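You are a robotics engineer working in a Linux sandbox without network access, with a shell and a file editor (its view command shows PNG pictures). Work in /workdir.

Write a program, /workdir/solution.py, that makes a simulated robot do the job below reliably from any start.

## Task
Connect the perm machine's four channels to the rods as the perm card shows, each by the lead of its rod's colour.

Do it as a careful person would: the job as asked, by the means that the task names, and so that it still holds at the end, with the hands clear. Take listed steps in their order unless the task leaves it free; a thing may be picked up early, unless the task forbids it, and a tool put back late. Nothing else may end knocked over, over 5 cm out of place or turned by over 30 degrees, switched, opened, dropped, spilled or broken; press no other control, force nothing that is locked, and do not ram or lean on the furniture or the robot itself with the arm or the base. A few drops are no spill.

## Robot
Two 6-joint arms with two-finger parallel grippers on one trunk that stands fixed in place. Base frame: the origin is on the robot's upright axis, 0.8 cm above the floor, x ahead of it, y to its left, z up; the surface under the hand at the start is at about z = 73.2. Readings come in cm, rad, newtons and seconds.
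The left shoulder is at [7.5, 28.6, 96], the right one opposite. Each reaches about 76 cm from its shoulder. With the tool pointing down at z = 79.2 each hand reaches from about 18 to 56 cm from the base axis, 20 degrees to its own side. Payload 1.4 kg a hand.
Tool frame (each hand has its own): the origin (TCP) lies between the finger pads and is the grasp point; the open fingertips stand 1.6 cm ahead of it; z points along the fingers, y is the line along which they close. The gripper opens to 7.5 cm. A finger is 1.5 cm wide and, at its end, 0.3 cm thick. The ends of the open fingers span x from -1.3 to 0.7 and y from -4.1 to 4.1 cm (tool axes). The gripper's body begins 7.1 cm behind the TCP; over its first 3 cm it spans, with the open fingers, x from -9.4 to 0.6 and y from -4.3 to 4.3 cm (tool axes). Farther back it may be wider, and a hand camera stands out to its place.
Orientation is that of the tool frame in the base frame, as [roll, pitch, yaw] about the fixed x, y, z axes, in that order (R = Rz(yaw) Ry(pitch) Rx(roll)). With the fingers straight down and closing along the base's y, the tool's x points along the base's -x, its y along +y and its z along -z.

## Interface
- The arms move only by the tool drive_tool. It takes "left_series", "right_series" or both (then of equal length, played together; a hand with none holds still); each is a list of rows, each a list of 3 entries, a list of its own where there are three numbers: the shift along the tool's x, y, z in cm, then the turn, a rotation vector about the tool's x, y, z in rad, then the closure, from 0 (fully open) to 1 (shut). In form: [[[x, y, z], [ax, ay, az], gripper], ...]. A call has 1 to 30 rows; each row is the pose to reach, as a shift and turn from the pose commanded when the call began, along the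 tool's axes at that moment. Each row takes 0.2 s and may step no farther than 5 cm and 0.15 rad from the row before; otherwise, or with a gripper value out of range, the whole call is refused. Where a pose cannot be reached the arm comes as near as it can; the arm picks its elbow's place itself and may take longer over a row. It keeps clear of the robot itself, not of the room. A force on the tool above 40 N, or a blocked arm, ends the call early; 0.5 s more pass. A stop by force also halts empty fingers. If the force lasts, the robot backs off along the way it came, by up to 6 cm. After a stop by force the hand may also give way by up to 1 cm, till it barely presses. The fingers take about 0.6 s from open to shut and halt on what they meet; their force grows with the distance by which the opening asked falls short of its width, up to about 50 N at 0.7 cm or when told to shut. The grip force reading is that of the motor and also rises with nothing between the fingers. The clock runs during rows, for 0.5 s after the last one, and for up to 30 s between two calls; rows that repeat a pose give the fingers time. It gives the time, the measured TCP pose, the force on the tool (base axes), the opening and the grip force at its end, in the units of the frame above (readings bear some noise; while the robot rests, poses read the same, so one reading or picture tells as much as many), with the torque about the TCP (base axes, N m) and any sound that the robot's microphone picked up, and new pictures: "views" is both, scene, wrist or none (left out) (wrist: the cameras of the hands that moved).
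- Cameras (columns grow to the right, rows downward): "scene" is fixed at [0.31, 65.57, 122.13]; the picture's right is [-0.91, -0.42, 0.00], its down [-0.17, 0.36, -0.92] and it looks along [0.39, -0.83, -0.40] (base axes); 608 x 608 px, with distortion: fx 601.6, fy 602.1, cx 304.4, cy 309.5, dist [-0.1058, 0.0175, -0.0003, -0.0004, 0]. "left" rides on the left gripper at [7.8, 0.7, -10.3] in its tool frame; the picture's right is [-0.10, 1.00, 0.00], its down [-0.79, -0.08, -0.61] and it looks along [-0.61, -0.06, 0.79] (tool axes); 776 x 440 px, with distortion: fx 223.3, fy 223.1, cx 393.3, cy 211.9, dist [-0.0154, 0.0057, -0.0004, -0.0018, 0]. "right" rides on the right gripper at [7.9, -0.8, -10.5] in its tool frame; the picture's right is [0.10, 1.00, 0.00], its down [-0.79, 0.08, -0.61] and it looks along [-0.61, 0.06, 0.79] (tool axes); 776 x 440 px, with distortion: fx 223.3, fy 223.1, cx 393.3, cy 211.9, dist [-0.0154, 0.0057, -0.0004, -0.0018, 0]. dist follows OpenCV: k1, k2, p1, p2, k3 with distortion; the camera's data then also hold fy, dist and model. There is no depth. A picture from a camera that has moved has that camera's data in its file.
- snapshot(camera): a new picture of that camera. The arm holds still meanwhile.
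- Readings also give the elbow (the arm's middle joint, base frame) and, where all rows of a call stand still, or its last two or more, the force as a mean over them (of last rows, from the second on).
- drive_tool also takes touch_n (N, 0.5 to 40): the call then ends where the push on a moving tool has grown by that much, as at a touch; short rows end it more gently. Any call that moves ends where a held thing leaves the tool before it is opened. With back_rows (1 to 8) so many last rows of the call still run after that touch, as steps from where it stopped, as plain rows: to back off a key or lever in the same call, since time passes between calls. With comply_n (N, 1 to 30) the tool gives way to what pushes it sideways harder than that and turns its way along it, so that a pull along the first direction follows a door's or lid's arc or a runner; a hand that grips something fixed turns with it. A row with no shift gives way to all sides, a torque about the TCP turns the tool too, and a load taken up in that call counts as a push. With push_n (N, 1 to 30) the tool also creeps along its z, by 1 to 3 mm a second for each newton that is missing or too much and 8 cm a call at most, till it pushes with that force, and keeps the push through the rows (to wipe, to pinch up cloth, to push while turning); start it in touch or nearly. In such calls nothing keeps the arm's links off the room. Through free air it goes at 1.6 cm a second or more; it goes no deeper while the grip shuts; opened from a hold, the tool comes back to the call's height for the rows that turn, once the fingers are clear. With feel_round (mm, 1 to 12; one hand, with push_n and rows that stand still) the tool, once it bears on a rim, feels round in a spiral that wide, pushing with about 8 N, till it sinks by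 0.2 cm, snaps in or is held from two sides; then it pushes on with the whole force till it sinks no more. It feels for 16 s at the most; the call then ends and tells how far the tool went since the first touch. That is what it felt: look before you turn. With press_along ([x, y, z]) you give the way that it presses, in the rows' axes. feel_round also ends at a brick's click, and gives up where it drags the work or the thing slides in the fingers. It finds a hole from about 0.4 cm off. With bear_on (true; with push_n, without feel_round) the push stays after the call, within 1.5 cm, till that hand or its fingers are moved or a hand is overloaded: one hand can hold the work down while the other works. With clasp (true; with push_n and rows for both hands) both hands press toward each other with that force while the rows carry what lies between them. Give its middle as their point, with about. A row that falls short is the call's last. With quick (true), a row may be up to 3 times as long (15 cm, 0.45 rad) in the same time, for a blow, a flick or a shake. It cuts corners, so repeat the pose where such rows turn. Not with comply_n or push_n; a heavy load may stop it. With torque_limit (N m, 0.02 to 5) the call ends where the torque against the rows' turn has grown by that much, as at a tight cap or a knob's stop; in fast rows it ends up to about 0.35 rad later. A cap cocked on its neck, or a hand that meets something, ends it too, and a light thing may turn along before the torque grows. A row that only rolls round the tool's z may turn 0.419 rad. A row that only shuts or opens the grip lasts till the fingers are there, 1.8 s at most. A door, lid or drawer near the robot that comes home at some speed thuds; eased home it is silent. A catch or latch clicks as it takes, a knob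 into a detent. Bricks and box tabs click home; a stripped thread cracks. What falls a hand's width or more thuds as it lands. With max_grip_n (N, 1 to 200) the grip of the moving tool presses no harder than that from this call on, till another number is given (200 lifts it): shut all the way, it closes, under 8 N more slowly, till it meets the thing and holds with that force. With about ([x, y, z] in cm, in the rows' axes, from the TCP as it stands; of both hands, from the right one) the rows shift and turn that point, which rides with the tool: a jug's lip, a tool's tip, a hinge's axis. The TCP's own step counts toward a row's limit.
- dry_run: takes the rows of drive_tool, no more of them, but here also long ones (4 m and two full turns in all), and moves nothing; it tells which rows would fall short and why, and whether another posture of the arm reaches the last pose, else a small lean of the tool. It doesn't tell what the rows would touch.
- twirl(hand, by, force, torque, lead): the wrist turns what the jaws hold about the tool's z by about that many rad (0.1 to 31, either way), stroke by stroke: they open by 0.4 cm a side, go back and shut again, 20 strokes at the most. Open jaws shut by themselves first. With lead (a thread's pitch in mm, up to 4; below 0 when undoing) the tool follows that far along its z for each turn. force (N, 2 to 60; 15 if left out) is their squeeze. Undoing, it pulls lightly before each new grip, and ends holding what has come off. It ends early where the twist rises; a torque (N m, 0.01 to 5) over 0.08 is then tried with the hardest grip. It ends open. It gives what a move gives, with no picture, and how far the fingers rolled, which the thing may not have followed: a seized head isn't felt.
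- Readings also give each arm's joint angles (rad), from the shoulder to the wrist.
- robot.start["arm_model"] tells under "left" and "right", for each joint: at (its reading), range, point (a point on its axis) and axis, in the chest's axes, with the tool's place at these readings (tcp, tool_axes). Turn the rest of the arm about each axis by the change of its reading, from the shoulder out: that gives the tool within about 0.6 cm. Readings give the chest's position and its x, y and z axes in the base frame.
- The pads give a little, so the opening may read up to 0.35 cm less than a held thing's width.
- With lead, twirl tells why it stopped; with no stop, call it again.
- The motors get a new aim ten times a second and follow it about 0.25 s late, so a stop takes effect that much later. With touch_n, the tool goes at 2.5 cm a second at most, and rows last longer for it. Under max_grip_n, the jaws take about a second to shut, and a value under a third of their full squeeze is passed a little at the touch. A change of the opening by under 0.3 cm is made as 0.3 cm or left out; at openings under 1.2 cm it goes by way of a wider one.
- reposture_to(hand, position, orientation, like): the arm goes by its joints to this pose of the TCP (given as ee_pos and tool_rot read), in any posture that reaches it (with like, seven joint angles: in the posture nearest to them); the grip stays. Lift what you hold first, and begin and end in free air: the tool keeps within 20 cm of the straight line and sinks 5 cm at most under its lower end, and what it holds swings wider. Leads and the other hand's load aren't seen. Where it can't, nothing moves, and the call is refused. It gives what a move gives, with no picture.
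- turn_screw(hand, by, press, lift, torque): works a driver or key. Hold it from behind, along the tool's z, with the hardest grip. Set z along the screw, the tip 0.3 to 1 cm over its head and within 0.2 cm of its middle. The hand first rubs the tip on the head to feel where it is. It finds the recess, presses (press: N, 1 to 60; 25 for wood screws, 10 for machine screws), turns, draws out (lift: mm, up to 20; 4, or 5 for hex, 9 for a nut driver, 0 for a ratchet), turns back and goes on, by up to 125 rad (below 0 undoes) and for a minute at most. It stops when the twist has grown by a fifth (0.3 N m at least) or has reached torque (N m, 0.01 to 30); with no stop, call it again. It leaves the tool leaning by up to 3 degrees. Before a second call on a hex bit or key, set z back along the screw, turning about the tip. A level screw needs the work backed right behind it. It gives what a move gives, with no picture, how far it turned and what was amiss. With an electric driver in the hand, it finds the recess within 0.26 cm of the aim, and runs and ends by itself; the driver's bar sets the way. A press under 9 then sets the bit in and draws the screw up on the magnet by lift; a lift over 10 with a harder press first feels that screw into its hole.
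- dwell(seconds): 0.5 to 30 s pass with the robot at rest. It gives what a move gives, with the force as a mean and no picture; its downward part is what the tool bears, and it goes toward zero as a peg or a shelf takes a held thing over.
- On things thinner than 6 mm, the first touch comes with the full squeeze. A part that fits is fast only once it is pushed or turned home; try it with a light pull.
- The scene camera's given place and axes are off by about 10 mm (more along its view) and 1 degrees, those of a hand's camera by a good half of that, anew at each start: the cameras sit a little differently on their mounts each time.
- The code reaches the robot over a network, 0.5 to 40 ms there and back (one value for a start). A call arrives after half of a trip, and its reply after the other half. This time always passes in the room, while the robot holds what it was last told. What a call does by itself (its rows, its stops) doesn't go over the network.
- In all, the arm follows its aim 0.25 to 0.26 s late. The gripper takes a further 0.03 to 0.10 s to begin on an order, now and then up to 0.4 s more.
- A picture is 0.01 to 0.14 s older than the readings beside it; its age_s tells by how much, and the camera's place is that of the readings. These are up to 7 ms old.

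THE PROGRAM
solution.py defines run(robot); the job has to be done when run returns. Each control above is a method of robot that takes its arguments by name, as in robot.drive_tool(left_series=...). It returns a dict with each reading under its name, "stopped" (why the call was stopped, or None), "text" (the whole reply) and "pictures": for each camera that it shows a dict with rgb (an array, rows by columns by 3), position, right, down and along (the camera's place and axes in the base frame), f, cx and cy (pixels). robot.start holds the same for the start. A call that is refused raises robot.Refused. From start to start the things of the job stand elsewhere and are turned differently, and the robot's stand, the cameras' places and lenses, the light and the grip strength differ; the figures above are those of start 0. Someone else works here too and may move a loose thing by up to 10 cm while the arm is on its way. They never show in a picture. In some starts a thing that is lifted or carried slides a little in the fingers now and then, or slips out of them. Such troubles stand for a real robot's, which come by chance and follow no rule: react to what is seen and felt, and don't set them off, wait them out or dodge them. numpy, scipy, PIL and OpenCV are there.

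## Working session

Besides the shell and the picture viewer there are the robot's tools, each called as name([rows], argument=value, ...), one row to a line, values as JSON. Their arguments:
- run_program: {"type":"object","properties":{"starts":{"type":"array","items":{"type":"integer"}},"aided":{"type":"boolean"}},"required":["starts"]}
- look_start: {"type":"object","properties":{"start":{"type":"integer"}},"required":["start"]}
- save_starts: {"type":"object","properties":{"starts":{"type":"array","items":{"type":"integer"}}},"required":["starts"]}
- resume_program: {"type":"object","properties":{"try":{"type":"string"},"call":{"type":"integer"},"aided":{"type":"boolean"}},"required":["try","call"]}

Start 0 reads:
time_s: 0.0
left_ee_pos: [26.69, 6.68, 100.53]
left_tool_rot: [3.137, 0.003, 3.129]
left_force: [0.1, -0.5, 0.1]
left_moment: [0.0, -0.03, -0.01]
left_width: 7.5
left_finger_force: 0.1
left_joint angles: [0.754, 0.279, 0.0, 1.403, 1.459, 1.578, 0.742]
left_elbow: [12.8, 23.59, 121.4]
right_ee_pos: [30.39, -24.95, 100.71]
right_tool_rot: [3.133, -0.003, -3.136]
right_force: [-0.4, 0.2, -0.9]
right_moment: [-0.02, -0.01, 0.01]
right_width: 7.5
right_finger_force: 0.1
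right_joint angles: [0.169, 0.084, 0.0, 1.632, 1.428, 1.56, 0.164]
right_elbow: [10.09, -29.31, 122.31]
chest position: [0.01, -0.01, 96.01]
chest axes: [[1.0, -0.0002, 0.0], [0.0002, 1.0, 0.0], [0.0, 0.0, 1.0]]
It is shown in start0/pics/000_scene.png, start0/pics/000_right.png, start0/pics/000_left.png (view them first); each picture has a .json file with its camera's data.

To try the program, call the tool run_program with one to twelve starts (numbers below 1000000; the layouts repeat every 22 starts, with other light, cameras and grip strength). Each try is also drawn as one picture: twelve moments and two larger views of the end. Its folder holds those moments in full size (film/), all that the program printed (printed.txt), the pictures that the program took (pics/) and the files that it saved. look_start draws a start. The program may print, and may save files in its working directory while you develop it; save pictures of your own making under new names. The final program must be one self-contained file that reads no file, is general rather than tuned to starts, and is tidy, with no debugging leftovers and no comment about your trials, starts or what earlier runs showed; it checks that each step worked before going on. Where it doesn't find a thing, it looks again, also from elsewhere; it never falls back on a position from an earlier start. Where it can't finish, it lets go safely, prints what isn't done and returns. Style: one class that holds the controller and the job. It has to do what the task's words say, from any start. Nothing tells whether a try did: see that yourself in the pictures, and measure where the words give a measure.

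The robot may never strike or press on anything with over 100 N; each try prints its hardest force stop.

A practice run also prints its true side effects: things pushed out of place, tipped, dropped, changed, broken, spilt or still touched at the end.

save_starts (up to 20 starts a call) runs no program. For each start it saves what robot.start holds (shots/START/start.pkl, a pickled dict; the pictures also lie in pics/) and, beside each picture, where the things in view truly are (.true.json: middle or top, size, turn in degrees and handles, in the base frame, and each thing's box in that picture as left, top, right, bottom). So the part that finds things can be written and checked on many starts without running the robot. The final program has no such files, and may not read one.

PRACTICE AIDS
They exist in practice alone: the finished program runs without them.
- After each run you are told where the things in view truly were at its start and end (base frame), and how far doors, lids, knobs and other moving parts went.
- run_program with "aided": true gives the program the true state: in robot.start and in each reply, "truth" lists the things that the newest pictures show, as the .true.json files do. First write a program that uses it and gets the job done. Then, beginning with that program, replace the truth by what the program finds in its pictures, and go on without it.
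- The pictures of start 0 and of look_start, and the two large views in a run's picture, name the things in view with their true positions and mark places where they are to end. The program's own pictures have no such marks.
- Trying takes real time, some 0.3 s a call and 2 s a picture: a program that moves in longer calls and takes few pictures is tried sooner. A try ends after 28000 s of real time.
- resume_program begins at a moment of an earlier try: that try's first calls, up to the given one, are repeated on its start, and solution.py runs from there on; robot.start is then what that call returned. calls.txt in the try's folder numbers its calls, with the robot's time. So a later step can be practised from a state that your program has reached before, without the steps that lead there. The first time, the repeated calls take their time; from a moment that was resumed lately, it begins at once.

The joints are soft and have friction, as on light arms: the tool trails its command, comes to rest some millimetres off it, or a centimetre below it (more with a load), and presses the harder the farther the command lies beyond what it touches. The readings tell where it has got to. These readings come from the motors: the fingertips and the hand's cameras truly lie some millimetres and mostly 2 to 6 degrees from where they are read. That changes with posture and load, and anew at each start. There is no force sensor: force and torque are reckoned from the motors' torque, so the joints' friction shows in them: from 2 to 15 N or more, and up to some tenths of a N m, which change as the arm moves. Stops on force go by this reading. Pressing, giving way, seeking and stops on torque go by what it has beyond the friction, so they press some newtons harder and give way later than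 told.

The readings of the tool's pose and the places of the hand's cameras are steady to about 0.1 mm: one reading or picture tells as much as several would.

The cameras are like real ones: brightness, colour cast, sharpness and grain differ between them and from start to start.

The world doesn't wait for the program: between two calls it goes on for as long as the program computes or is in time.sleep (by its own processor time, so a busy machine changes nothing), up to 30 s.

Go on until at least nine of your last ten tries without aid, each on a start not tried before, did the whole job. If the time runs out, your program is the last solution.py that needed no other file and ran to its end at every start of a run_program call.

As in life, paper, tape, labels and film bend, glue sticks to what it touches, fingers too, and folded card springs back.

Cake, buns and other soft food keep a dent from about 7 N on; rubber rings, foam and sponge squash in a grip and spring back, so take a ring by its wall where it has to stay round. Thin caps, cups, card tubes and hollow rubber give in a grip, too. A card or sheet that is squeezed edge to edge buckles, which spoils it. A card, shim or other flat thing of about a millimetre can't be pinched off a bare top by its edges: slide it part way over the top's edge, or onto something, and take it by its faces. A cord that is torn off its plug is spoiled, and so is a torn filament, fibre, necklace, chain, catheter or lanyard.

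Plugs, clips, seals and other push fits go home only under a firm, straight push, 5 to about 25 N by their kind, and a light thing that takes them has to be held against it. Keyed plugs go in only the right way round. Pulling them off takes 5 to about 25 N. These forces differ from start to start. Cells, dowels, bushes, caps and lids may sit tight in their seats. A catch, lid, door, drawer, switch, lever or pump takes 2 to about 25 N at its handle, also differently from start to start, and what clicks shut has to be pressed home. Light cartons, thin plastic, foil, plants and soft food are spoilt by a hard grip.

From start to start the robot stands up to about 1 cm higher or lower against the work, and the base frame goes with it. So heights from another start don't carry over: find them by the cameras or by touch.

```bash
cd /workdir; ls -laR . | head -50; cat start0/pics/*.json; nproc; python3 -V
```

```text
.:
total 16
drwxr-xr-x  4 agent agent 4096 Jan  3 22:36 .
drwxr-xr-x 22 root  root  4096 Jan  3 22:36 ..
drwxr-xr-x  2 agent agent 4096 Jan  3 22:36 pics
drwxr-xr-x  3 agent agent 4096 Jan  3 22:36 start0

./pics:
total 8
drwxr-xr-x 2 agent agent 4096 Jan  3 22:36 .
drwxr-xr-x 4 agent agent 4096 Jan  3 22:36 ..

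./start0:
total 12
drwxr-xr-x 3 agent agent 4096 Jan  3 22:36 .
drwxr-xr-x 4 agent agent 4096 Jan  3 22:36 ..
drwxr-xr-x 2 agent agent 4096 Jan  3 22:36 pics

./start0/pics:
total 1424
drwxr-xr-x 2 agent agent   4096 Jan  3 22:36 .
drwxr-xr-x 3 agent agent   4096 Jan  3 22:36 ..
-rw-r--r-- 1 agent agent    272 Jan  1  1970 000_left.json
-rw-r--r-- 1 agent agent 427475 Jan  1  1970 000_left.png
-rw-r--r-- 1 agent agent    276 Jan  1  1970 000_right.json
-rw-r--r-- 1 agent agent 489789 Jan  1  1970 000_right.png
-rw-r--r-- 1 agent agent    275 Jan  1  1970 000_scene.json
-rw-r--r-- 1 agent agent 513377 Jan  1  1970 000_scene.png
{"position": [18.88, 7.45, 110.82], "right": [0.109, 0.994, 0.008], "down": [0.783, -0.0908, 0.6153], "along": [0.6123, -0.0607, -0.7883], "f": 223.3, "cx": 393.3, "cy": 211.9, "fy": 223.1, "dist": [-0.0154, 0.0057, -0.0004, -0.0018, 0], "model": "radial", "age_s": 0.042}{"position": [22.52, -25.8, 111.25], "right": [-0.1026, 0.9947, 0.0112], "down": [0.7884, 0.0745, 0.6105], "along": [0.6065, 0.0715, -0.7919], "f": 223.3, "cx": 393.3, "cy": 211.9, "fy": 223.1, "dist": [-0.0154, 0.0057, -0.0004, -0.0018, 0], "model": "radial", "age_s": 0.034}{"position": [0.31, 65.57, 122.13], "right": [-0.9068, -0.4216, 0.0], "down": [-0.1696, 0.3647, -0.9155], "along": [0.386, -0.8302, -0.4022], "f": 601.6, "cx": 304.4, "cy": 309.5, "fy": 602.1, "dist": [-0.1058, 0.0175, -0.0003, -0.0004, 0], "model": "radial", "age_s": 0.055}2
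Python 3.13.15
```

View /workdir/start0/pics/000_scene.png

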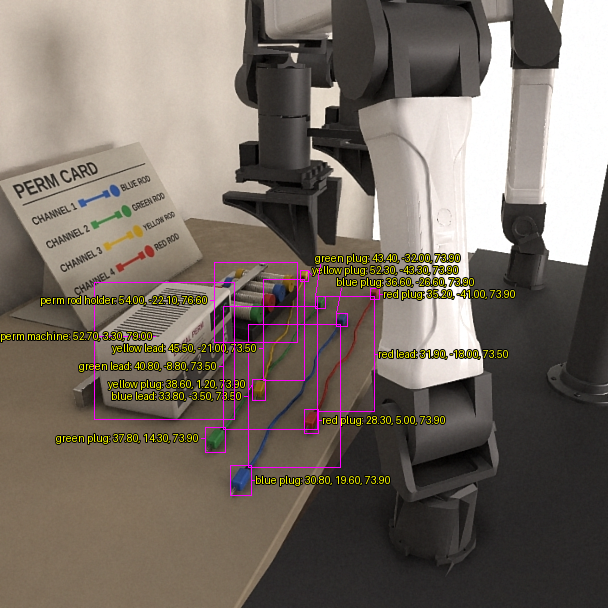

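View /workdir/start0/pics/000_right.png

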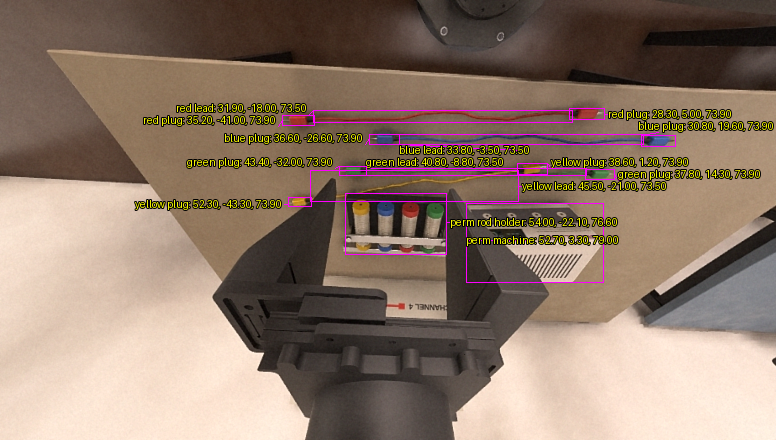

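View /workdir/start0/pics/000_left.png

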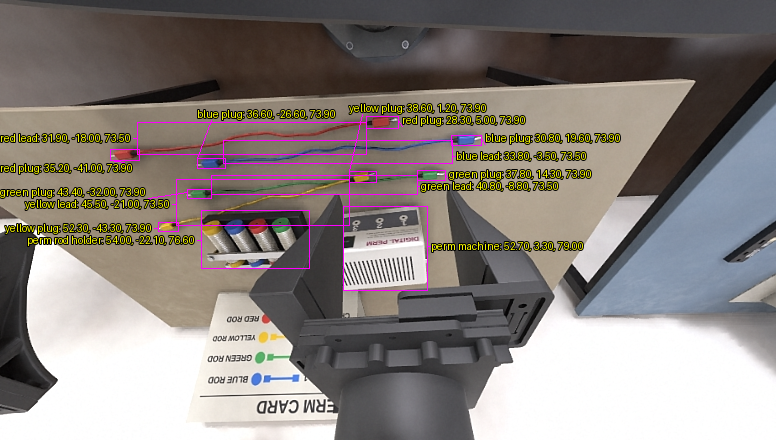

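save_starts(starts=[0,1,2,3,4,5,6,7,8,9,10,11,12,13,14,15,16,17,18,19])

```text
shots/0: start.pkl, pics/000_scene.true.json, pics/000_right.true.json, pics/000_left.true.json
shots/1: start.pkl, pics/000_scene.true.json, pics/000_right.true.json, pics/000_left.true.json
shots/2: start.pkl, pics/000_scene.true.json, pics/000_right.true.json, pics/000_left.true.json
shots/3: start.pkl, pics/000_scene.true.json, pics/000_right.true.json, pics/000_left.true.json
shots/4: start.pkl, pics/000_scene.true.json, pics/000_right.true.json, pics/000_left.true.json
shots/5: start.pkl, pics/000_scene.true.json, pics/000_right.true.json, pics/000_left.true.json
shots/6: start.pkl, pics/000_scene.true.json, pics/000_right.true.json, pics/000_left.true.json
shots/7: start.pkl, pics/000_scene.true.json, pics/000_right.true.json, pics/000_left.true.json
shots/8: start.pkl, pics/000_scene.true.json, pics/000_right.true.json, pics/000_left.true.json
shots/9: start.pkl, pics/000_scene.true.json, pics/000_right.true.json, pics/000_left.true.json
shots/10: start.pkl, pics/000_scene.true.json, pics/000_right.true.json, pics/000_left.true.json
shots/11: start.pkl, pics/000_scene.true.json, pics/000_right.true.json, pics/000_left.true.json
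shots/12: start.pkl, pics/000_scene.true.json, pics/000_right.true.json, pics/000_left.true.json
shots/13: start.pkl, pics/000_scene.true.json, pics/000_right.true.json, pics/000_left.true.json
shots/14: start.pkl, pics/000_scene.true.json, pics/000_right.true.json, pics/000_left.true.json
shots/15: start.pkl, pics/000_scene.true.json, pics/000_right.true.json, pics/000_left.true.json
shots/16: start.pkl, pics/000_scene.true.json, pics/000_right.true.json, pics/000_left.true.json
shots/17: start.pkl, pics/000_scene.true.json, pics/000_right.true.json, pics/000_left.true.json
shots/18: start.pkl, pics/000_scene.true.json, pics/000_right.true.json, pics/000_left.true.json
shots/19: start.pkl, pics/000_scene.true.json, pics/000_right.true.json, pics/000_left.true.json
```

save_starts(starts=[20,21])

```text
shots/20: start.pkl, pics/000_scene.true.json, pics/000_right.true.json, pics/000_left.true.json
shots/21: start.pkl, pics/000_scene.true.json, pics/000_right.true.json, pics/000_left.true.json
```

```bash
cd /workdir; ls -R shots/0; cat shots/0/pics/000_left.true.json; echo; python3 -c "
import pickle
d=pickle.load(open('shots/0/start.pkl','rb'))
for k,v in d.items():
    if k=='pictures':
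        for c,p in v.items(): print(c,{a:(b if a!='rgb' else b.shape) for a,b in p.items()})
    else: print(k,repr(v))
"; pip list 2>/dev/null; free -g
```

```text
shots/0:
pics
start.pkl

shots/0/pics:
000_left.json
000_left.png
000_left.true.json
000_right.json
000_right.png
000_right.true.json
000_scene.json
000_scene.png
000_scene.true.json
{"time_s": 0.0, "things": [{"name": "red lead", "centre": [31.9, -18.0, 73.5], "corners": [[34.9, -38.7, 73.9], [34.9, -38.7, 73.9], [28.6, 2.7, 73.9], [28.6, 2.7, 73.9]], "top_z": 73.9, "box": [137, 122, 366, 154]}, {"name": "red plug", "centre": [28.3, 5.0, 73.9], "size": [1.4, 1.4, 5.2], "yaw": -171.0, "tilt": 90, "foot_top_z": [73.2, 74.6], "box": [366, 116, 398, 128]}, {"name": "red plug", "centre": [35.2, -41.0, 73.9], "size": [1.4, 1.4, 5.2], "yaw": -171.0, "tilt": 90, "foot_top_z": [73.2, 74.6], "box": [110, 149, 139, 160]}, {"name": "blue lead", "centre": [33.8, -3.5, 73.5], "corners": [[36.3, -24.2, 73.9], [36.3, -24.2, 73.9], [31.1, 17.2, 73.9], [31.1, 17.2, 73.9]], "top_z": 73.9, "box": [223, 140, 452, 163]}, {"name": "blue plug", "centre": [30.8, 19.6, 73.9], "size": [1.4, 1.4, 5.2], "yaw": -173.0, "tilt": 90, "foot_top_z": [73.2, 74.6], "box": [451, 135, 481, 145]}, {"name": "blue plug", "centre": [36.6, -26.6, 73.9], "size": [1.4, 1.4, 5.2], "yaw": -173.0, "tilt": 90, "foot_top_z": [73.2, 74.6], "box": [197, 158, 225, 168]}, {"name": "yellow lead", "centre": [45.5, -21.0, 73.5], "corners": [[51.6, -41.0, 73.9], [51.6, -41.0, 73.9], [39.3, -1.1, 74.0], [39.3, -1.1, 74.0]], "top_z": 74.0, "box": [176, 179, 349, 225]}, {"name": "yellow plug", "centre": [38.6, 1.2, 73.9], "size": [1.4, 1.4, 5.2], "yaw": -163.0, "tilt": 88, "foot_top_z": [73.2, 74.7], "box": [349, 171, 376, 182]}, {"name": "yellow plug", "centre": [52.3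, -43.3, 73.9], "size": [1.4, 1.4, 5.2], "yaw": -163.0, "tilt": 90, "foot_top_z": [73.2, 74.6], "box": [158, 222, 178, 231]}, {"name": "green lead", "centre": [40.8, -8.8, 73.5], "corners": [[43.1, -29.6, 73.9], [43.1, -29.6, 73.9], [38.1, 11.9, 73.9], [38.1, 11.9, 73.9]], "top_z": 73.9, "box": [211, 175, 417, 194]}, {"name": "green plug", "centre": [37.8, 14.3, 73.9], "size": [1.4, 1.4, 5.2], "yaw": -173.0, "tilt": 90, "foot_top_z": [73.2, 74.6], "box": [417, 170, 445, 180]}, {"name": "green plug", "centre": [43.4, -32.0, 73.9], "size": [1.4, 1.4, 5.2], "yaw": -173.0, "tilt": 90, "foot_top_z": [73.2, 74.6], "box": [187, 189, 211, 198]}, {"name": "perm machine", "centre": [52.7, 3.3, 79.0], "size": [21.0, 12.0, 11.7], "yaw": -81.0, "tilt": 0, "foot_top_z": [73.2, 84.9], "box": [343, 206, 427, 290]}, {"name": "perm rod holder", "centre": [54.0, -22.1, 76.6], "size": [21.0, 12.0, 6.7], "yaw": -85.0, "tilt": 1, "foot_top_z": [73.2, 80.1], "box": [201, 210, 309, 268]}]}
stopped None
text 'time_s: 0.0\nleft_ee_pos: [26.69, 6.68, 100.53]\nleft_tool_rot: [3.137, 0.003, 3.129]\nleft_force: [0.1, -0.5, 0.1]\nleft_moment: [0.0, -0.03, -0.01]\nleft_width: 7.5\nleft_finger_force: 0.1\nleft_joint angles: [0.754, 0.279, 0.0, 1.403, 1.459, 1.578, 0.742]\nleft_elbow: [12.8, 23.59, 121.4]\nright_ee_pos: [30.39, -24.95, 100.71]\nright_tool_rot: [3.133, -0.003, -3.136]\nright_force: [-0.4, 0.2, -0.9]\nright_moment: [-0.02, -0.01, 0.01]\nright_width: 7.5\nright_finger_force: 0.1\nright_joint angles: [0.169, 0.084, 0.0, 1.632, 1.428, 1.56, 0.164]\nright_elbow: [10.09, -29.31, 122.31]\nchest position: [0.01, -0.01, 96.01]\nchest axes: [[1.0, -0.0002, 0.0], [0.0002, 1.0, 0.0], [0.0, 0.0, 1.0]]'
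time_s 0.0
left_ee_pos [26.69, 6.68, 100.53]
left_tool_rot [3.137, 0.003, 3.129]
left_force [0.1, -0.5, 0.1]
left_moment [0.0, -0.03, -0.01]
left_width 7.5
left_finger_force 0.1
left_joint angles [0.754, 0.279, 0.0, 1.403, 1.459, 1.578, 0.742]
left_elbow [12.8, 23.59, 121.4]
right_ee_pos [30.39, -24.95, 100.71]
right_tool_rot [3.133, -0.003, -3.136]
right_force [-0.4, 0.2, -0.9]
right_moment [-0.02, -0.01, 0.01]
right_width 7.5
right_finger_force 0.1
right_joint angles [0.169, 0.084, 0.0, 1.632, 1.428, 1.56, 0.164]
right_elbow [10.09, -29.31, 122.31]
chest position [0.01, -0.01, 96.01]
chest axes [[1.0, -0.0002, 0.0], [0.0002, 1.0, 0.0], [0.0, 0.0, 1.0]]
scene {'position': array([  0.31,  65.57, 122.13]), 'right': array([-0.9068, -0.4216,  0.    ]), 'down': array([-0.1696,  0.3647, -0.9155]), 'along': array([ 0.386 , -0.8302, -0.4022]), 'f': 601.6, 'cx': 304.4, 'cy': 309.5, 'fy': 602.1, 'dist': array([-0.1058,  0.0175, -0.0003, -0.0004,  0.    ]), 'model': 'radial', 'age_s': 0.055, 'rgb': (608, 608, 3)}
right {'position': array([ 22.52, -25.8 , 111.25]), 'right': array([-0.1026,  0.9947,  0.0112]), 'down': array([0.7884, 0.0745, 0.6105]), 'along': array([ 0.6065,  0.0715, -0.7919]), 'f': 223.3, 'cx': 393.3, 'cy': 211.9, 'fy': 223.1, 'dist': array([-0.0154,  0.0057, -0.0004, -0.0018,  0.    ]), 'model': 'radial', 'age_s': 0.034, 'rgb': (440, 776, 3)}
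left {'position': array([ 18.88,   7.45, 110.82]), 'right': array([0.109, 0.994, 0.008]), 'down': array([ 0.783 , -0.0908,  0.6153]), 'along': array([ 0.6123, -0.0607, -0.7883]), 'f': 223.3, 'cx': 393.3, 'cy': 211.9, 'fy': 223.1, 'dist': array([-0.0154,  0.0057, -0.0004, -0.0018,  0.    ]), 'model': 'radial', 'age_s': 0.042, 'rgb': (440, 776, 3)}
arm_model {'left': {'at': [0.75346, 0.28013, 0.0, 1.40342, 1.4591, 1.57778, 0.74176], 'range': [[-2.58309, 3.01942], [-1.53589, 2.05949], [0.0, 0.0], [0.03491, 3.05433], [-1.53589, 1.53589], [0.03491, 3.10669], [-2.05949, 2.05949]], 'point': [[6.0, 30.0, -4.09], [7.46, 28.63, 0.0], [7.46, 28.63, 0.0], [12.78, 23.64, 25.37], [31.03, 6.52, 28.58], [33.9, 3.82, 21.17], [31.04, 6.54, 17.65]], 'axis': [[0.0, 0.0, -1.0], [0.6842, 0.7293, 0.0], [0.0, 0.0, 0.0], [0.6842, 0.7293, 0.0], [0.6842, 0.7293, 0.0], [0.7293, -0.6842, -0.001], [-0.0041, -0.0058, 1.0]], 'slides': [False, False, False, False, False, False, False], 'tcp': [26.69, 6.67, 4.53], 'tool_axes': [[-0.9999, 0.0117, -0.004], [0.0117, 0.9999, 0.0058], [0.0041, 0.0058, -1.0]]}, 'right': {'at': [0.1693, 0.08325, 0.0, 1.63206, 1.42838, 1.56102, 0.16424], 'range': [[-2.58309, 3.01942], [-1.53589, 2.05949], [0.0, 0.0], [0.03491, 3.05433], [-1.53589, 1.53589], [0.03491, 3.10669], [-2.05949, 2.05949]], 'point': [[6.0, -30.0, -4.09], [7.97, -29.66, 0.0], [7.97, -29.66, 0.0], [10.14, -29.29, 26.31], [34.88, -25.06, 28.72], [38.76, -24.4, 21.31], [34.86, -25.03, 17.79]], 'axis': [[0.0, 0.0, 1.0], [-0.1686, 0.9857, 0.0], [0.0, 0.0, 0.0], [-0.1686, 0.9857, 0.0], [-0.1686, 0.9857, 0.0], [-0.9857, -0.1686, 0.0022], [-0.0038, 0.0093, -1.0]], 'slides': [False, False, False, False, False, False, False], 'tcp': [30.41, -24.93, 4.7], 'tool_axes': [[-1.0, -0.0051, 0.0037], [-0.0051, 0.9999, 0.0093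], [-0.0038, 0.0093, -1.0]]}}
               total        used        free      shared  buff/cache   available
Mem:               3           0           3           0           0           3
Swap:              0           0           0
```

```bash
cd /workdir; python3 -c "
import json,glob,pickle
for s in range(22):
    T={}
    for c in ['left','right','scene']:
        for t in json.load(open(f'shots/{s}/pics/000_{c}.true.json'))['things']:
            T[(t['name'],tuple(t['centre']))]=t
    d=pickle.load(open(f'shots/{s}/start.pkl','rb'))
    print('==',s,d['left_ee_pos'],d['right_ee_pos'],d['pictures']['scene']['position'],d['chest position'])
    for k,t in sorted(T.items()):
        if 'lead' in k[0]: continue
        if 'plug' in k[0]: print('  ',k[0][0],t['centre'],t['yaw'],end=';')
    print()
    for k,t in sorted(T.items()):
        if 'lead' in k[0] or 'plug' in k[0]: continue
        print('  ',k[0],t['centre'],t.get('size'),t.get('yaw'),t.get('foot_top_z'))
"; python3 -c "import cv2,scipy,numpy;print(cv2.__version__,scipy.__version__,numpy.__version__)"; python3 -c "import matplotlib"; python3 -c "import torch"; python3 -c "import mujoco"
```

```text
== 0 [26.69, 6.68, 100.53] [30.39, -24.95, 100.71] [  0.31  65.57 122.13] [0.01, -0.01, 96.01]
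   b [30.8, 19.6, 73.9] -173.0;   b [36.6, -26.6, 73.9] -173.0;   g [37.8, 14.3, 73.9] -173.0;   g [43.4, -32.0, 73.9] -173.0;   r [28.3, 5.0, 73.9] -171.0;   r [35.2, -41.0, 73.9] -171.0;   y [38.6, 1.2, 73.9] -163.0;   y [52.3, -43.3, 73.9] -163.0;
   perm machine [52.7, 3.3, 79.0] [21.0, 12.0, 11.7] -81.0 [73.2, 84.9]
   perm rod holder [54.0, -22.1, 76.6] [21.0, 12.0, 6.7] -85.0 [73.2, 80.1]
== 1 [25.61, 8.9, 101.72] [29.46, -15.22, 101.6] [  4.83  72.49 116.51] [-0.01, 0.0, 96.01]
   b [30.3, 18.5, 74.8] -171.0;   b [37.4, -27.5, 74.8] -171.0;   g [33.6, 23.6, 74.8] -160.0;   g [45.0, -21.3, 75.0] -161.0;   r [24.9, 22.0, 74.8] -171.0;   r [32.2, -24.1, 74.8] -171.0;   y [36.9, 6.0, 74.8] -155.0;   y [53.1, -37.1, 74.8] -160.0;
   perm machine [52.9, 7.7, 79.9] [21.0, 12.0, 11.7] -83.0 [74.1, 85.8]
   perm rod holder [56.0, -17.1, 77.4] [21.0, 12.0, 6.7] -83.0 [74.1, 80.8]
== 2 [26.79, 5.62, 101.31] [31.39, -23.85, 101.2] [ 26.7  -84.7  155.18] [-0.0, -0.0, 96.0]
   b [39.8, -21.2, 74.3] 164.0;   b [53.3, 23.3, 74.3] 164.0;   g [46.8, -32.4, 74.3] 179.0;   g [47.1, 14.0, 74.4] -172.0;   r [35.0, -39.1, 74.3] 174.0;   r [40.0, 7.2, 74.3] 174.0;   y [45.5, -23.7, 74.4] 164.0;   y [45.7, 20.9, 74.3] 154.0;
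   perm machine [62.4, 0.7, 79.5] [21.0, 12.0, 11.7] -90.0 [73.6, 85.3]
   perm rod holder [58.9, -23.6, 77.0] [21.0, 12.0, 6.7] -92.0 [73.6, 80.3]
== 3 [25.76, 9.48, 101.57] [30.18, -13.73, 101.62] [ -0.63 100.86 153.07] [-0.0, 0.01, 95.99]
   b [30.5, 33.0, 74.7] -174.0;   b [35.5, -12.7, 74.7] 176.0;   g [42.2, 25.2, 74.7] -175.0;   g [46.4, -21.2, 74.7] -175.0;   r [33.2, -28.1, 74.7] -178.0;   r [33.9, 17.6, 74.7] -160.0;   y [35.4, 24.3, 74.7] -175.0;   y [39.3, -22.1, 74.7] -175.0;
   perm machine [55.5, 8.3, 79.9] [21.0, 12.0, 11.7] -90.0 [74.0, 85.7]
   perm rod holder [56.4, -15.2, 77.4] [21.0, 12.0, 6.7] -91.0 [74.0, 80.7]
== 4 [31.76, 23.66, 100.97] [28.87, -41.77, 100.69] [-11.71  70.52 111.21] [-0.01, 0.01, 96.02]
   b [31.0, -8.8, 74.2] 174.0;   b [36.2, 37.5, 74.2] 173.0;   g [44.5, 33.0, 74.2] -177.0;   g [46.9, -13.5, 74.2] -177.0;   r [32.2, 20.5, 74.2] -170.0;   r [36.2, -25.8, 74.2] -175.0;   y [37.8, 29.5, 74.2] -175.0;   y [42.0, -16.9, 74.2] -175.0;
   perm machine [54.8, 20.2, 79.3] [21.0, 12.0, 11.7] -82.0 [73.5, 85.2]
== 5 [28.45, 18.1, 101.45] [26.3, -7.32, 101.4] [ 18.97  86.09 108.74] [0.01, 0.02, 96.01]
   b [35.9, -12.9, 74.6] 176.0;   b [39.5, 33.6, 74.5] 178.0;   g [43.6, 33.2, 74.5] -177.0;   g [45.7, -13.3, 74.5] -177.0;   r [32.1, 17.5, 74.5] -170.0;   r [39.8, -28.5, 74.5] -170.0;   y [41.1, 18.2, 74.5] -175.0;   y [45.3, -28.2, 74.5] -175.0;
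   perm machine [55.5, 15.8, 79.7] [21.0, 12.0, 11.7] -85.0 [73.8, 85.5]
   perm rod holder [54.3, -9.8, 77.2] [21.0, 12.0, 6.7] -87.0 [73.8, 80.5]
== 6 [25.46, 9.48, 100.82] [25.63, -9.46, 100.66] [ 32.01 -77.06 135.31] [-0.01, -0.0, 96.0]
   b [32.4, 30.7, 73.8] -171.0;   b [39.6, -15.4, 73.8] -171.0;   g [46.4, 25.2, 73.8] -179.0;   g [47.1, -21.4, 73.8] -179.0;   r [31.9, 6.4, 73.8] -138.0;   r [43.7, -37.1, 73.8] -174.0;   y [36.5, 20.2, 73.8] -172.0;   y [44.5, -24.7, 73.8] 170.0;
   perm machine [54.3, 10.7, 79.0] [21.0, 12.0, 11.7] -82.0 [73.1, 84.8]
   perm rod holder [56.7, -14.6, 76.5] [21.0, 12.0, 6.7] -83.0 [73.1, 79.8]
== 7 [26.27, 7.73, 101.49] [27.76, -18.47, 101.34] [  5.16  67.94 107.71] [-0.0, -0.01, 96.0]
   b [35.7, -25.4, 74.5] 176.0;   b [39.4, 21.1, 74.5] 176.0;   g [42.8, 24.8, 74.5] 180.0;   g [45.3, -21.2, 74.5] 167.0;   r [30.8, 7.2, 74.5] -179.0;   r [31.4, -39.4, 74.5] -179.0;   y [40.3, -25.1, 74.5] 179.0;   y [50.0, 20.4, 74.5] 169.0;
   perm machine [54.2, 2.1, 79.7] [21.0, 12.0, 11.7] -91.0 [73.8, 85.6]
   perm rod holder [54.5, -22.5, 77.2] [21.0, 12.0, 6.7] -87.0 [73.8, 80.5]
== 8 [30.58, 25.0, 100.64] [29.34, -41.08, 100.21] [  9.18  78.9  127.83] [-0.01, 0.01, 95.99]
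   b [44.6, -3.8, 73.8] 175.0;   b [45.7, 42.4, 73.8] 180.0;   g [41.3, 38.4, 73.8] -174.0;   g [49.5, -7.3, 73.8] -169.0;   r [32.3, 35.8, 73.8] -173.0;   r [38.1, -10.4, 73.8] -173.0;   y [44.0, 31.5, 73.8] -171.0;   y [46.5, -14.4, 73.8] -179.0;
   perm machine [58.5, 22.8, 78.9] [21.0, 12.0, 11.7] -77.0 [73.1, 84.8]
== 9 [25.7, 9.48, 102.5] [29.86, -14.98, 102.45] [ 33.45  66.55 146.9 ] [-0.0, -0.01, 96.0]
   b [33.2, 21.4, 75.6] -176.0;   b [33.7, -25.2, 75.6] 179.0;   g [42.4, 22.0, 75.6] -176.0;   g [45.9, -24.5, 75.6] -176.0;   r [35.5, -34.2, 75.6] 177.0;   r [37.0, 12.4, 75.6] 178.0;   y [38.1, 26.1, 75.6] -177.0;   y [40.1, -20.4, 75.6] -177.0;
   perm machine [57.5, 4.3, 80.7] [21.0, 12.0, 11.7] -87.0 [74.9, 86.6]
   perm rod holder [56.3, -19.9, 78.2] [21.0, 12.0, 6.7] -98.0 [74.9, 81.6]
== 10 [26.56, 6.27, 101.24] [29.12, -16.36, 101.13] [ -23.82 -139.08  174.81] [-0.01, -0.01, 95.99]
   b [43.6, 19.8, 74.3] 168.0;   b [47.6, -25.7, 74.4] -163.0;   g [45.7, -24.5, 74.3] 177.0;   g [47.3, 22.1, 74.3] 178.0;   r [35.3, 3.9, 74.3] -174.0;   r [39.6, -42.4, 74.3] -175.0;   y [37.7, -33.2, 74.4] 173.0;   y [44.0, 12.4, 74.3] -175.0;
   perm machine [58.1, -0.3, 79.5] [21.0, 12.0, 11.7] -88.0 [73.6, 85.3]
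   perm rod holder [58.1, -23.5, 77.0] [21.0, 12.0, 6.7] -94.0 [73.6, 80.3]
== 11 [30.36, 14.09, 101.53] [29.77, -14.84, 101.4] [ 17.05  85.51 117.35] [-0.02, 0.01, 95.99]
   b [38.0, -19.5, 74.6] 174.0;   b [43.2, 26.8, 74.6] 174.0;   g [44.5, 34.5, 74.6] -172.0;   g [50.7, -11.7, 74.6] -172.0;   r [33.0, -15.5, 74.6] 179.0;   r [33.6, 31.0, 74.6] 179.0;   y [44.4, 13.9, 74.6] -169.0;   y [53.7, -31.7, 74.6] -169.0;
   perm machine [58.4, 10.7, 79.8] [21.0, 12.0, 11.7] -90.0 [73.9, 85.6]
   perm rod holder [59.6, -12.2, 77.3] [21.0, 12.0, 6.7] -89.0 [73.9, 80.6]
== 12 [30.63, 29.8, 101.61] [31.16, -24.08, 101.98] [ 20.6    9.61 183.36] [-0.0, -0.01, 96.0]
   b [30.2, -25.4, 75.1] 175.0;   b [34.5, 21.0, 75.1] 175.0;   g [40.2, -35.3, 75.1] 180.0;   g [40.6, 11.3, 75.1] 180.0;   r [27.0, -33.8, 75.1] 175.0;   r [30.8, 12.6, 75.1] 175.0;   y [37.0, -33.1, 75.1] 179.0;   y [37.6, 13.5, 75.1] 179.0;
   perm machine [53.1, -1.5, 80.3] [21.0, 12.0, 11.7] -95.0 [74.4, 86.1]
   perm rod holder [52.3, -26.9, 77.8] [21.0, 12.0, 6.7] -93.0 [74.4, 81.1]
== 13 [30.58, 29.65, 102.0] [33.29, -25.98, 102.24] [ 29.05 -32.48 184.15] [0.01, 0.01, 96.01]
   b [39.8, -35.0, 75.4] 171.0;   b [46.8, 11.0, 75.4] 171.0;   g [45.9, -40.3, 75.4] 172.0;   g [52.4, 5.8, 75.4] 172.0;   r [33.8, -35.6, 75.4] 172.0;   r [40.5, 10.5, 75.4] 172.0;   y [49.1, -6.4, 75.4] -170.0;   y [56.6, -52.3, 75.4] -170.0;
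   perm machine [62.0, -6.4, 80.6] [21.0, 12.0, 11.7] -94.0 [74.7, 86.4]
   perm rod holder [59.2, -30.9, 78.2] [21.0, 12.0, 6.7] -101.0 [74.7, 81.6]
== 14 [26.28, 7.84, 102.47] [27.87, -18.04, 102.34] [ 31.71 -18.26 186.17] [0.0, 0.0, 96.01]
   b [38.6, 21.8, 75.6] -179.0;   b [39.6, -24.8, 75.6] -179.0;   g [43.7, -23.7, 75.6] -162.0;   g [44.1, 22.0, 75.6] -176.0;   r [31.4, 9.5, 75.6] -175.0;   r [35.4, -37.0, 75.6] -175.0;   y [40.4, 7.9, 75.6] -170.0;   y [52.4, -37.1, 75.6] -164.0;
   perm machine [57.6, 4.5, 80.7] [21.0, 12.0, 11.7] -84.0 [74.9, 86.6]
   perm rod holder [60.7, -18.3, 78.2] [21.0, 12.0, 6.7] -85.0 [74.9, 81.6]
== 15 [27.0, 4.23, 101.53] [31.51, -23.87, 101.4] [ 13.16 -88.89 109.5 ] [0.01, 0.0, 96.0]
   b [35.9, -28.8, 74.6] -166.0;   b [41.2, 16.1, 74.6] 162.0;   g [34.5, 24.8, 74.6] -172.0;   g [42.6, -20.8, 74.6] -176.0;   r [31.2, -35.2, 74.6] 177.0;   r [33.4, 11.3, 74.6] 177.0;   y [37.8, -36.1, 74.6] -174.0;   y [41.9, 9.3, 74.6] -173.0;
   perm machine [54.7, -2.7, 79.7] [21.0, 12.0, 11.7] -89.0 [73.9, 85.6]
   perm rod holder [53.8, -26.2, 77.2] [21.0, 12.0, 6.7] -89.0 [73.9, 80.6]
== 16 [30.53, 30.1, 100.92] [28.56, -27.07, 101.25] [ -6.05  11.49 212.39] [-0.01, 0.01, 96.0]
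   b [27.4, -27.0, 74.5] 173.0;   b [32.8, 19.3, 74.5] 173.0;   g [39.3, -33.3, 74.5] 169.0;   g [44.2, 12.8, 74.5] -178.0;   r [30.8, -2.7, 74.5] -179.0;   r [31.4, -49.3, 74.5] -179.0;   y [39.8, -0.5, 74.5] -172.0;   y [44.7, -46.7, 74.5] 180.0;
   perm machine [54.8, -5.1, 79.6] [21.0, 12.0, 11.7] -93.0 [73.8, 85.5]
   perm rod holder [52.0, -29.9, 77.1] [21.0, 12.0, 6.7] -93.0 [73.8, 80.5]
== 17 [26.55, 6.87, 101.3] [27.3, -19.15, 103.2] [ 33.1  -73.29 167.96] [-0.0, -0.0, 96.0]
   b [39.7, 27.8, 74.4] -176.0;   b [41.2, -18.7, 74.4] 174.0;   g [48.9, 16.2, 74.4] -179.0;   g [49.3, -30.4, 74.4] -179.0;   r [36.0, 5.5, 74.4] -173.0;   r [41.3, -40.8, 74.4] -173.0;   y [43.3, -31.6, 74.4] 178.0;   y [45.2, 14.9, 74.4] 178.0;
   perm machine [60.4, 3.8, 79.6] [21.0, 12.0, 11.7] -91.0 [73.7, 85.4]
   perm rod holder [59.9, -21.8, 77.1] [21.0, 12.0, 6.7] -90.0 [73.7, 80.4]
== 18 [29.32, 15.8, 102.55] [39.73, -30.08, 88.4] [ 10.75 -18.94 183.07] [-0.01, -0.01, 96.01]
   b [33.6, -12.6, 75.6] 176.0;   b [36.6, 33.9, 75.6] 176.0;   g [41.7, -22.3, 75.6] 180.0;   g [42.1, 24.4, 75.6] 179.0;   r [28.9, -27.8, 75.6] 176.0;   r [32.3, 18.7, 75.6] 176.0;   y [38.8, 17.0, 75.6] 150.0;   y [45.6, -25.0, 75.6] 173.0;
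   perm card [79.2, -15.8, 88.2] [42.0, 19.3, 26.5] -80.0 [74.9, 101.5]
   perm machine [54.4, 14.1, 80.8] [21.0, 12.0, 11.7] -92.0 [74.9, 86.6]
   perm rod holder [52.8, -9.7, 78.3] [21.0, 12.0, 6.7] -86.0 [74.9, 81.6]
== 19 [29.95, 14.3, 101.99] [27.39, -45.03, 101.56] [  9.7   74.6  123.38] [0.0, 0.01, 96.01]
   b [38.9, -12.3, 75.0] -155.0;   b [48.8, 29.6, 75.0] 167.0;   g [42.6, 33.5, 75.0] 178.0;   g [47.0, -12.6, 75.0] 176.0;   r [32.4, 18.9, 75.0] -179.0;   r [33.3, -27.7, 75.0] -179.0;   y [41.6, 20.3, 75.1] 179.0;   y [43.9, -26.0, 75.0] -178.0;
   perm machine [55.2, 12.2, 80.2] [21.0, 12.0, 11.7] -80.0 [74.3, 86.0]
== 20 [26.49, 6.06, 101.81] [28.25, -17.82, 101.51] [ 38.13 -82.48 155.85] [-0.0, -0.01, 96.0]
   b [34.0, -23.6, 74.7] 163.0;   b [40.5, 22.2, 74.7] 171.0;   g [40.7, 6.4, 74.7] -172.0;   g [48.1, -39.6, 74.7] -171.0;   r [27.7, 1.0, 74.7] -172.0;   r [34.3, -45.1, 74.7] -172.0;   y [36.0, 7.7, 74.7] 179.0;   y [37.2, -38.3, 74.7] 168.0;
   perm machine [51.9, 1.6, 79.9] [21.0, 12.0, 11.7] -93.0 [74.0, 85.7]
   perm rod holder [53.8, -22.7, 77.4] [21.0, 12.0, 6.7] -86.0 [74.0, 80.7]
== 21 [22.91, 49.0, 102.17] [28.58, -42.7, 101.85] [ 26.55  21.22 189.89] [0.0, -0.0, 96.01]
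   b [43.1, -20.2, 75.6] 177.0;   b [45.4, 25.5, 75.6] -164.0;   g [53.8, -10.8, 75.6] 162.0;   g [69.0, 33.2, 75.7] 161.0;   r [42.5, -7.0, 75.6] 171.0;   r [47.9, 39.2, 75.6] 174.0;   y [48.1, -17.7, 75.6] 177.0;   y [50.1, 28.9, 75.6] 177.0;
4.12.0 1.16.1 2.3.5Traceback (most recent call last):
  File "<string>", line 1, in <module>
    import matplotlib
ModuleNotFoundError: No module named 'matplotlib'
Traceback (most recent call last):
  File "<string>", line 1, in <module>
    import torch
ModuleNotFoundError: No module named 'torch'
```

```bash
cd /workdir; mkdir -p v; python3 -c "
import pickle,cv2,numpy as np
for g in range(0,22,4):
    rows=[]
    for s in range(g,min(g+4,22)):
        d=pickle.load(open(f'shots/{s}/start.pkl','rb'))['pictures']
        rows.append(np.hstack([d['right']['rgb'],d['left']['rgb'],cv2.resize(d['scene']['rgb'],(440,440),interpolation=cv2.INTER_AREA)]))
    cv2.imwrite(f'v/g{g}.png',np.vstack(rows)[:,:,::-1])
"
```

```text
(no output)
```

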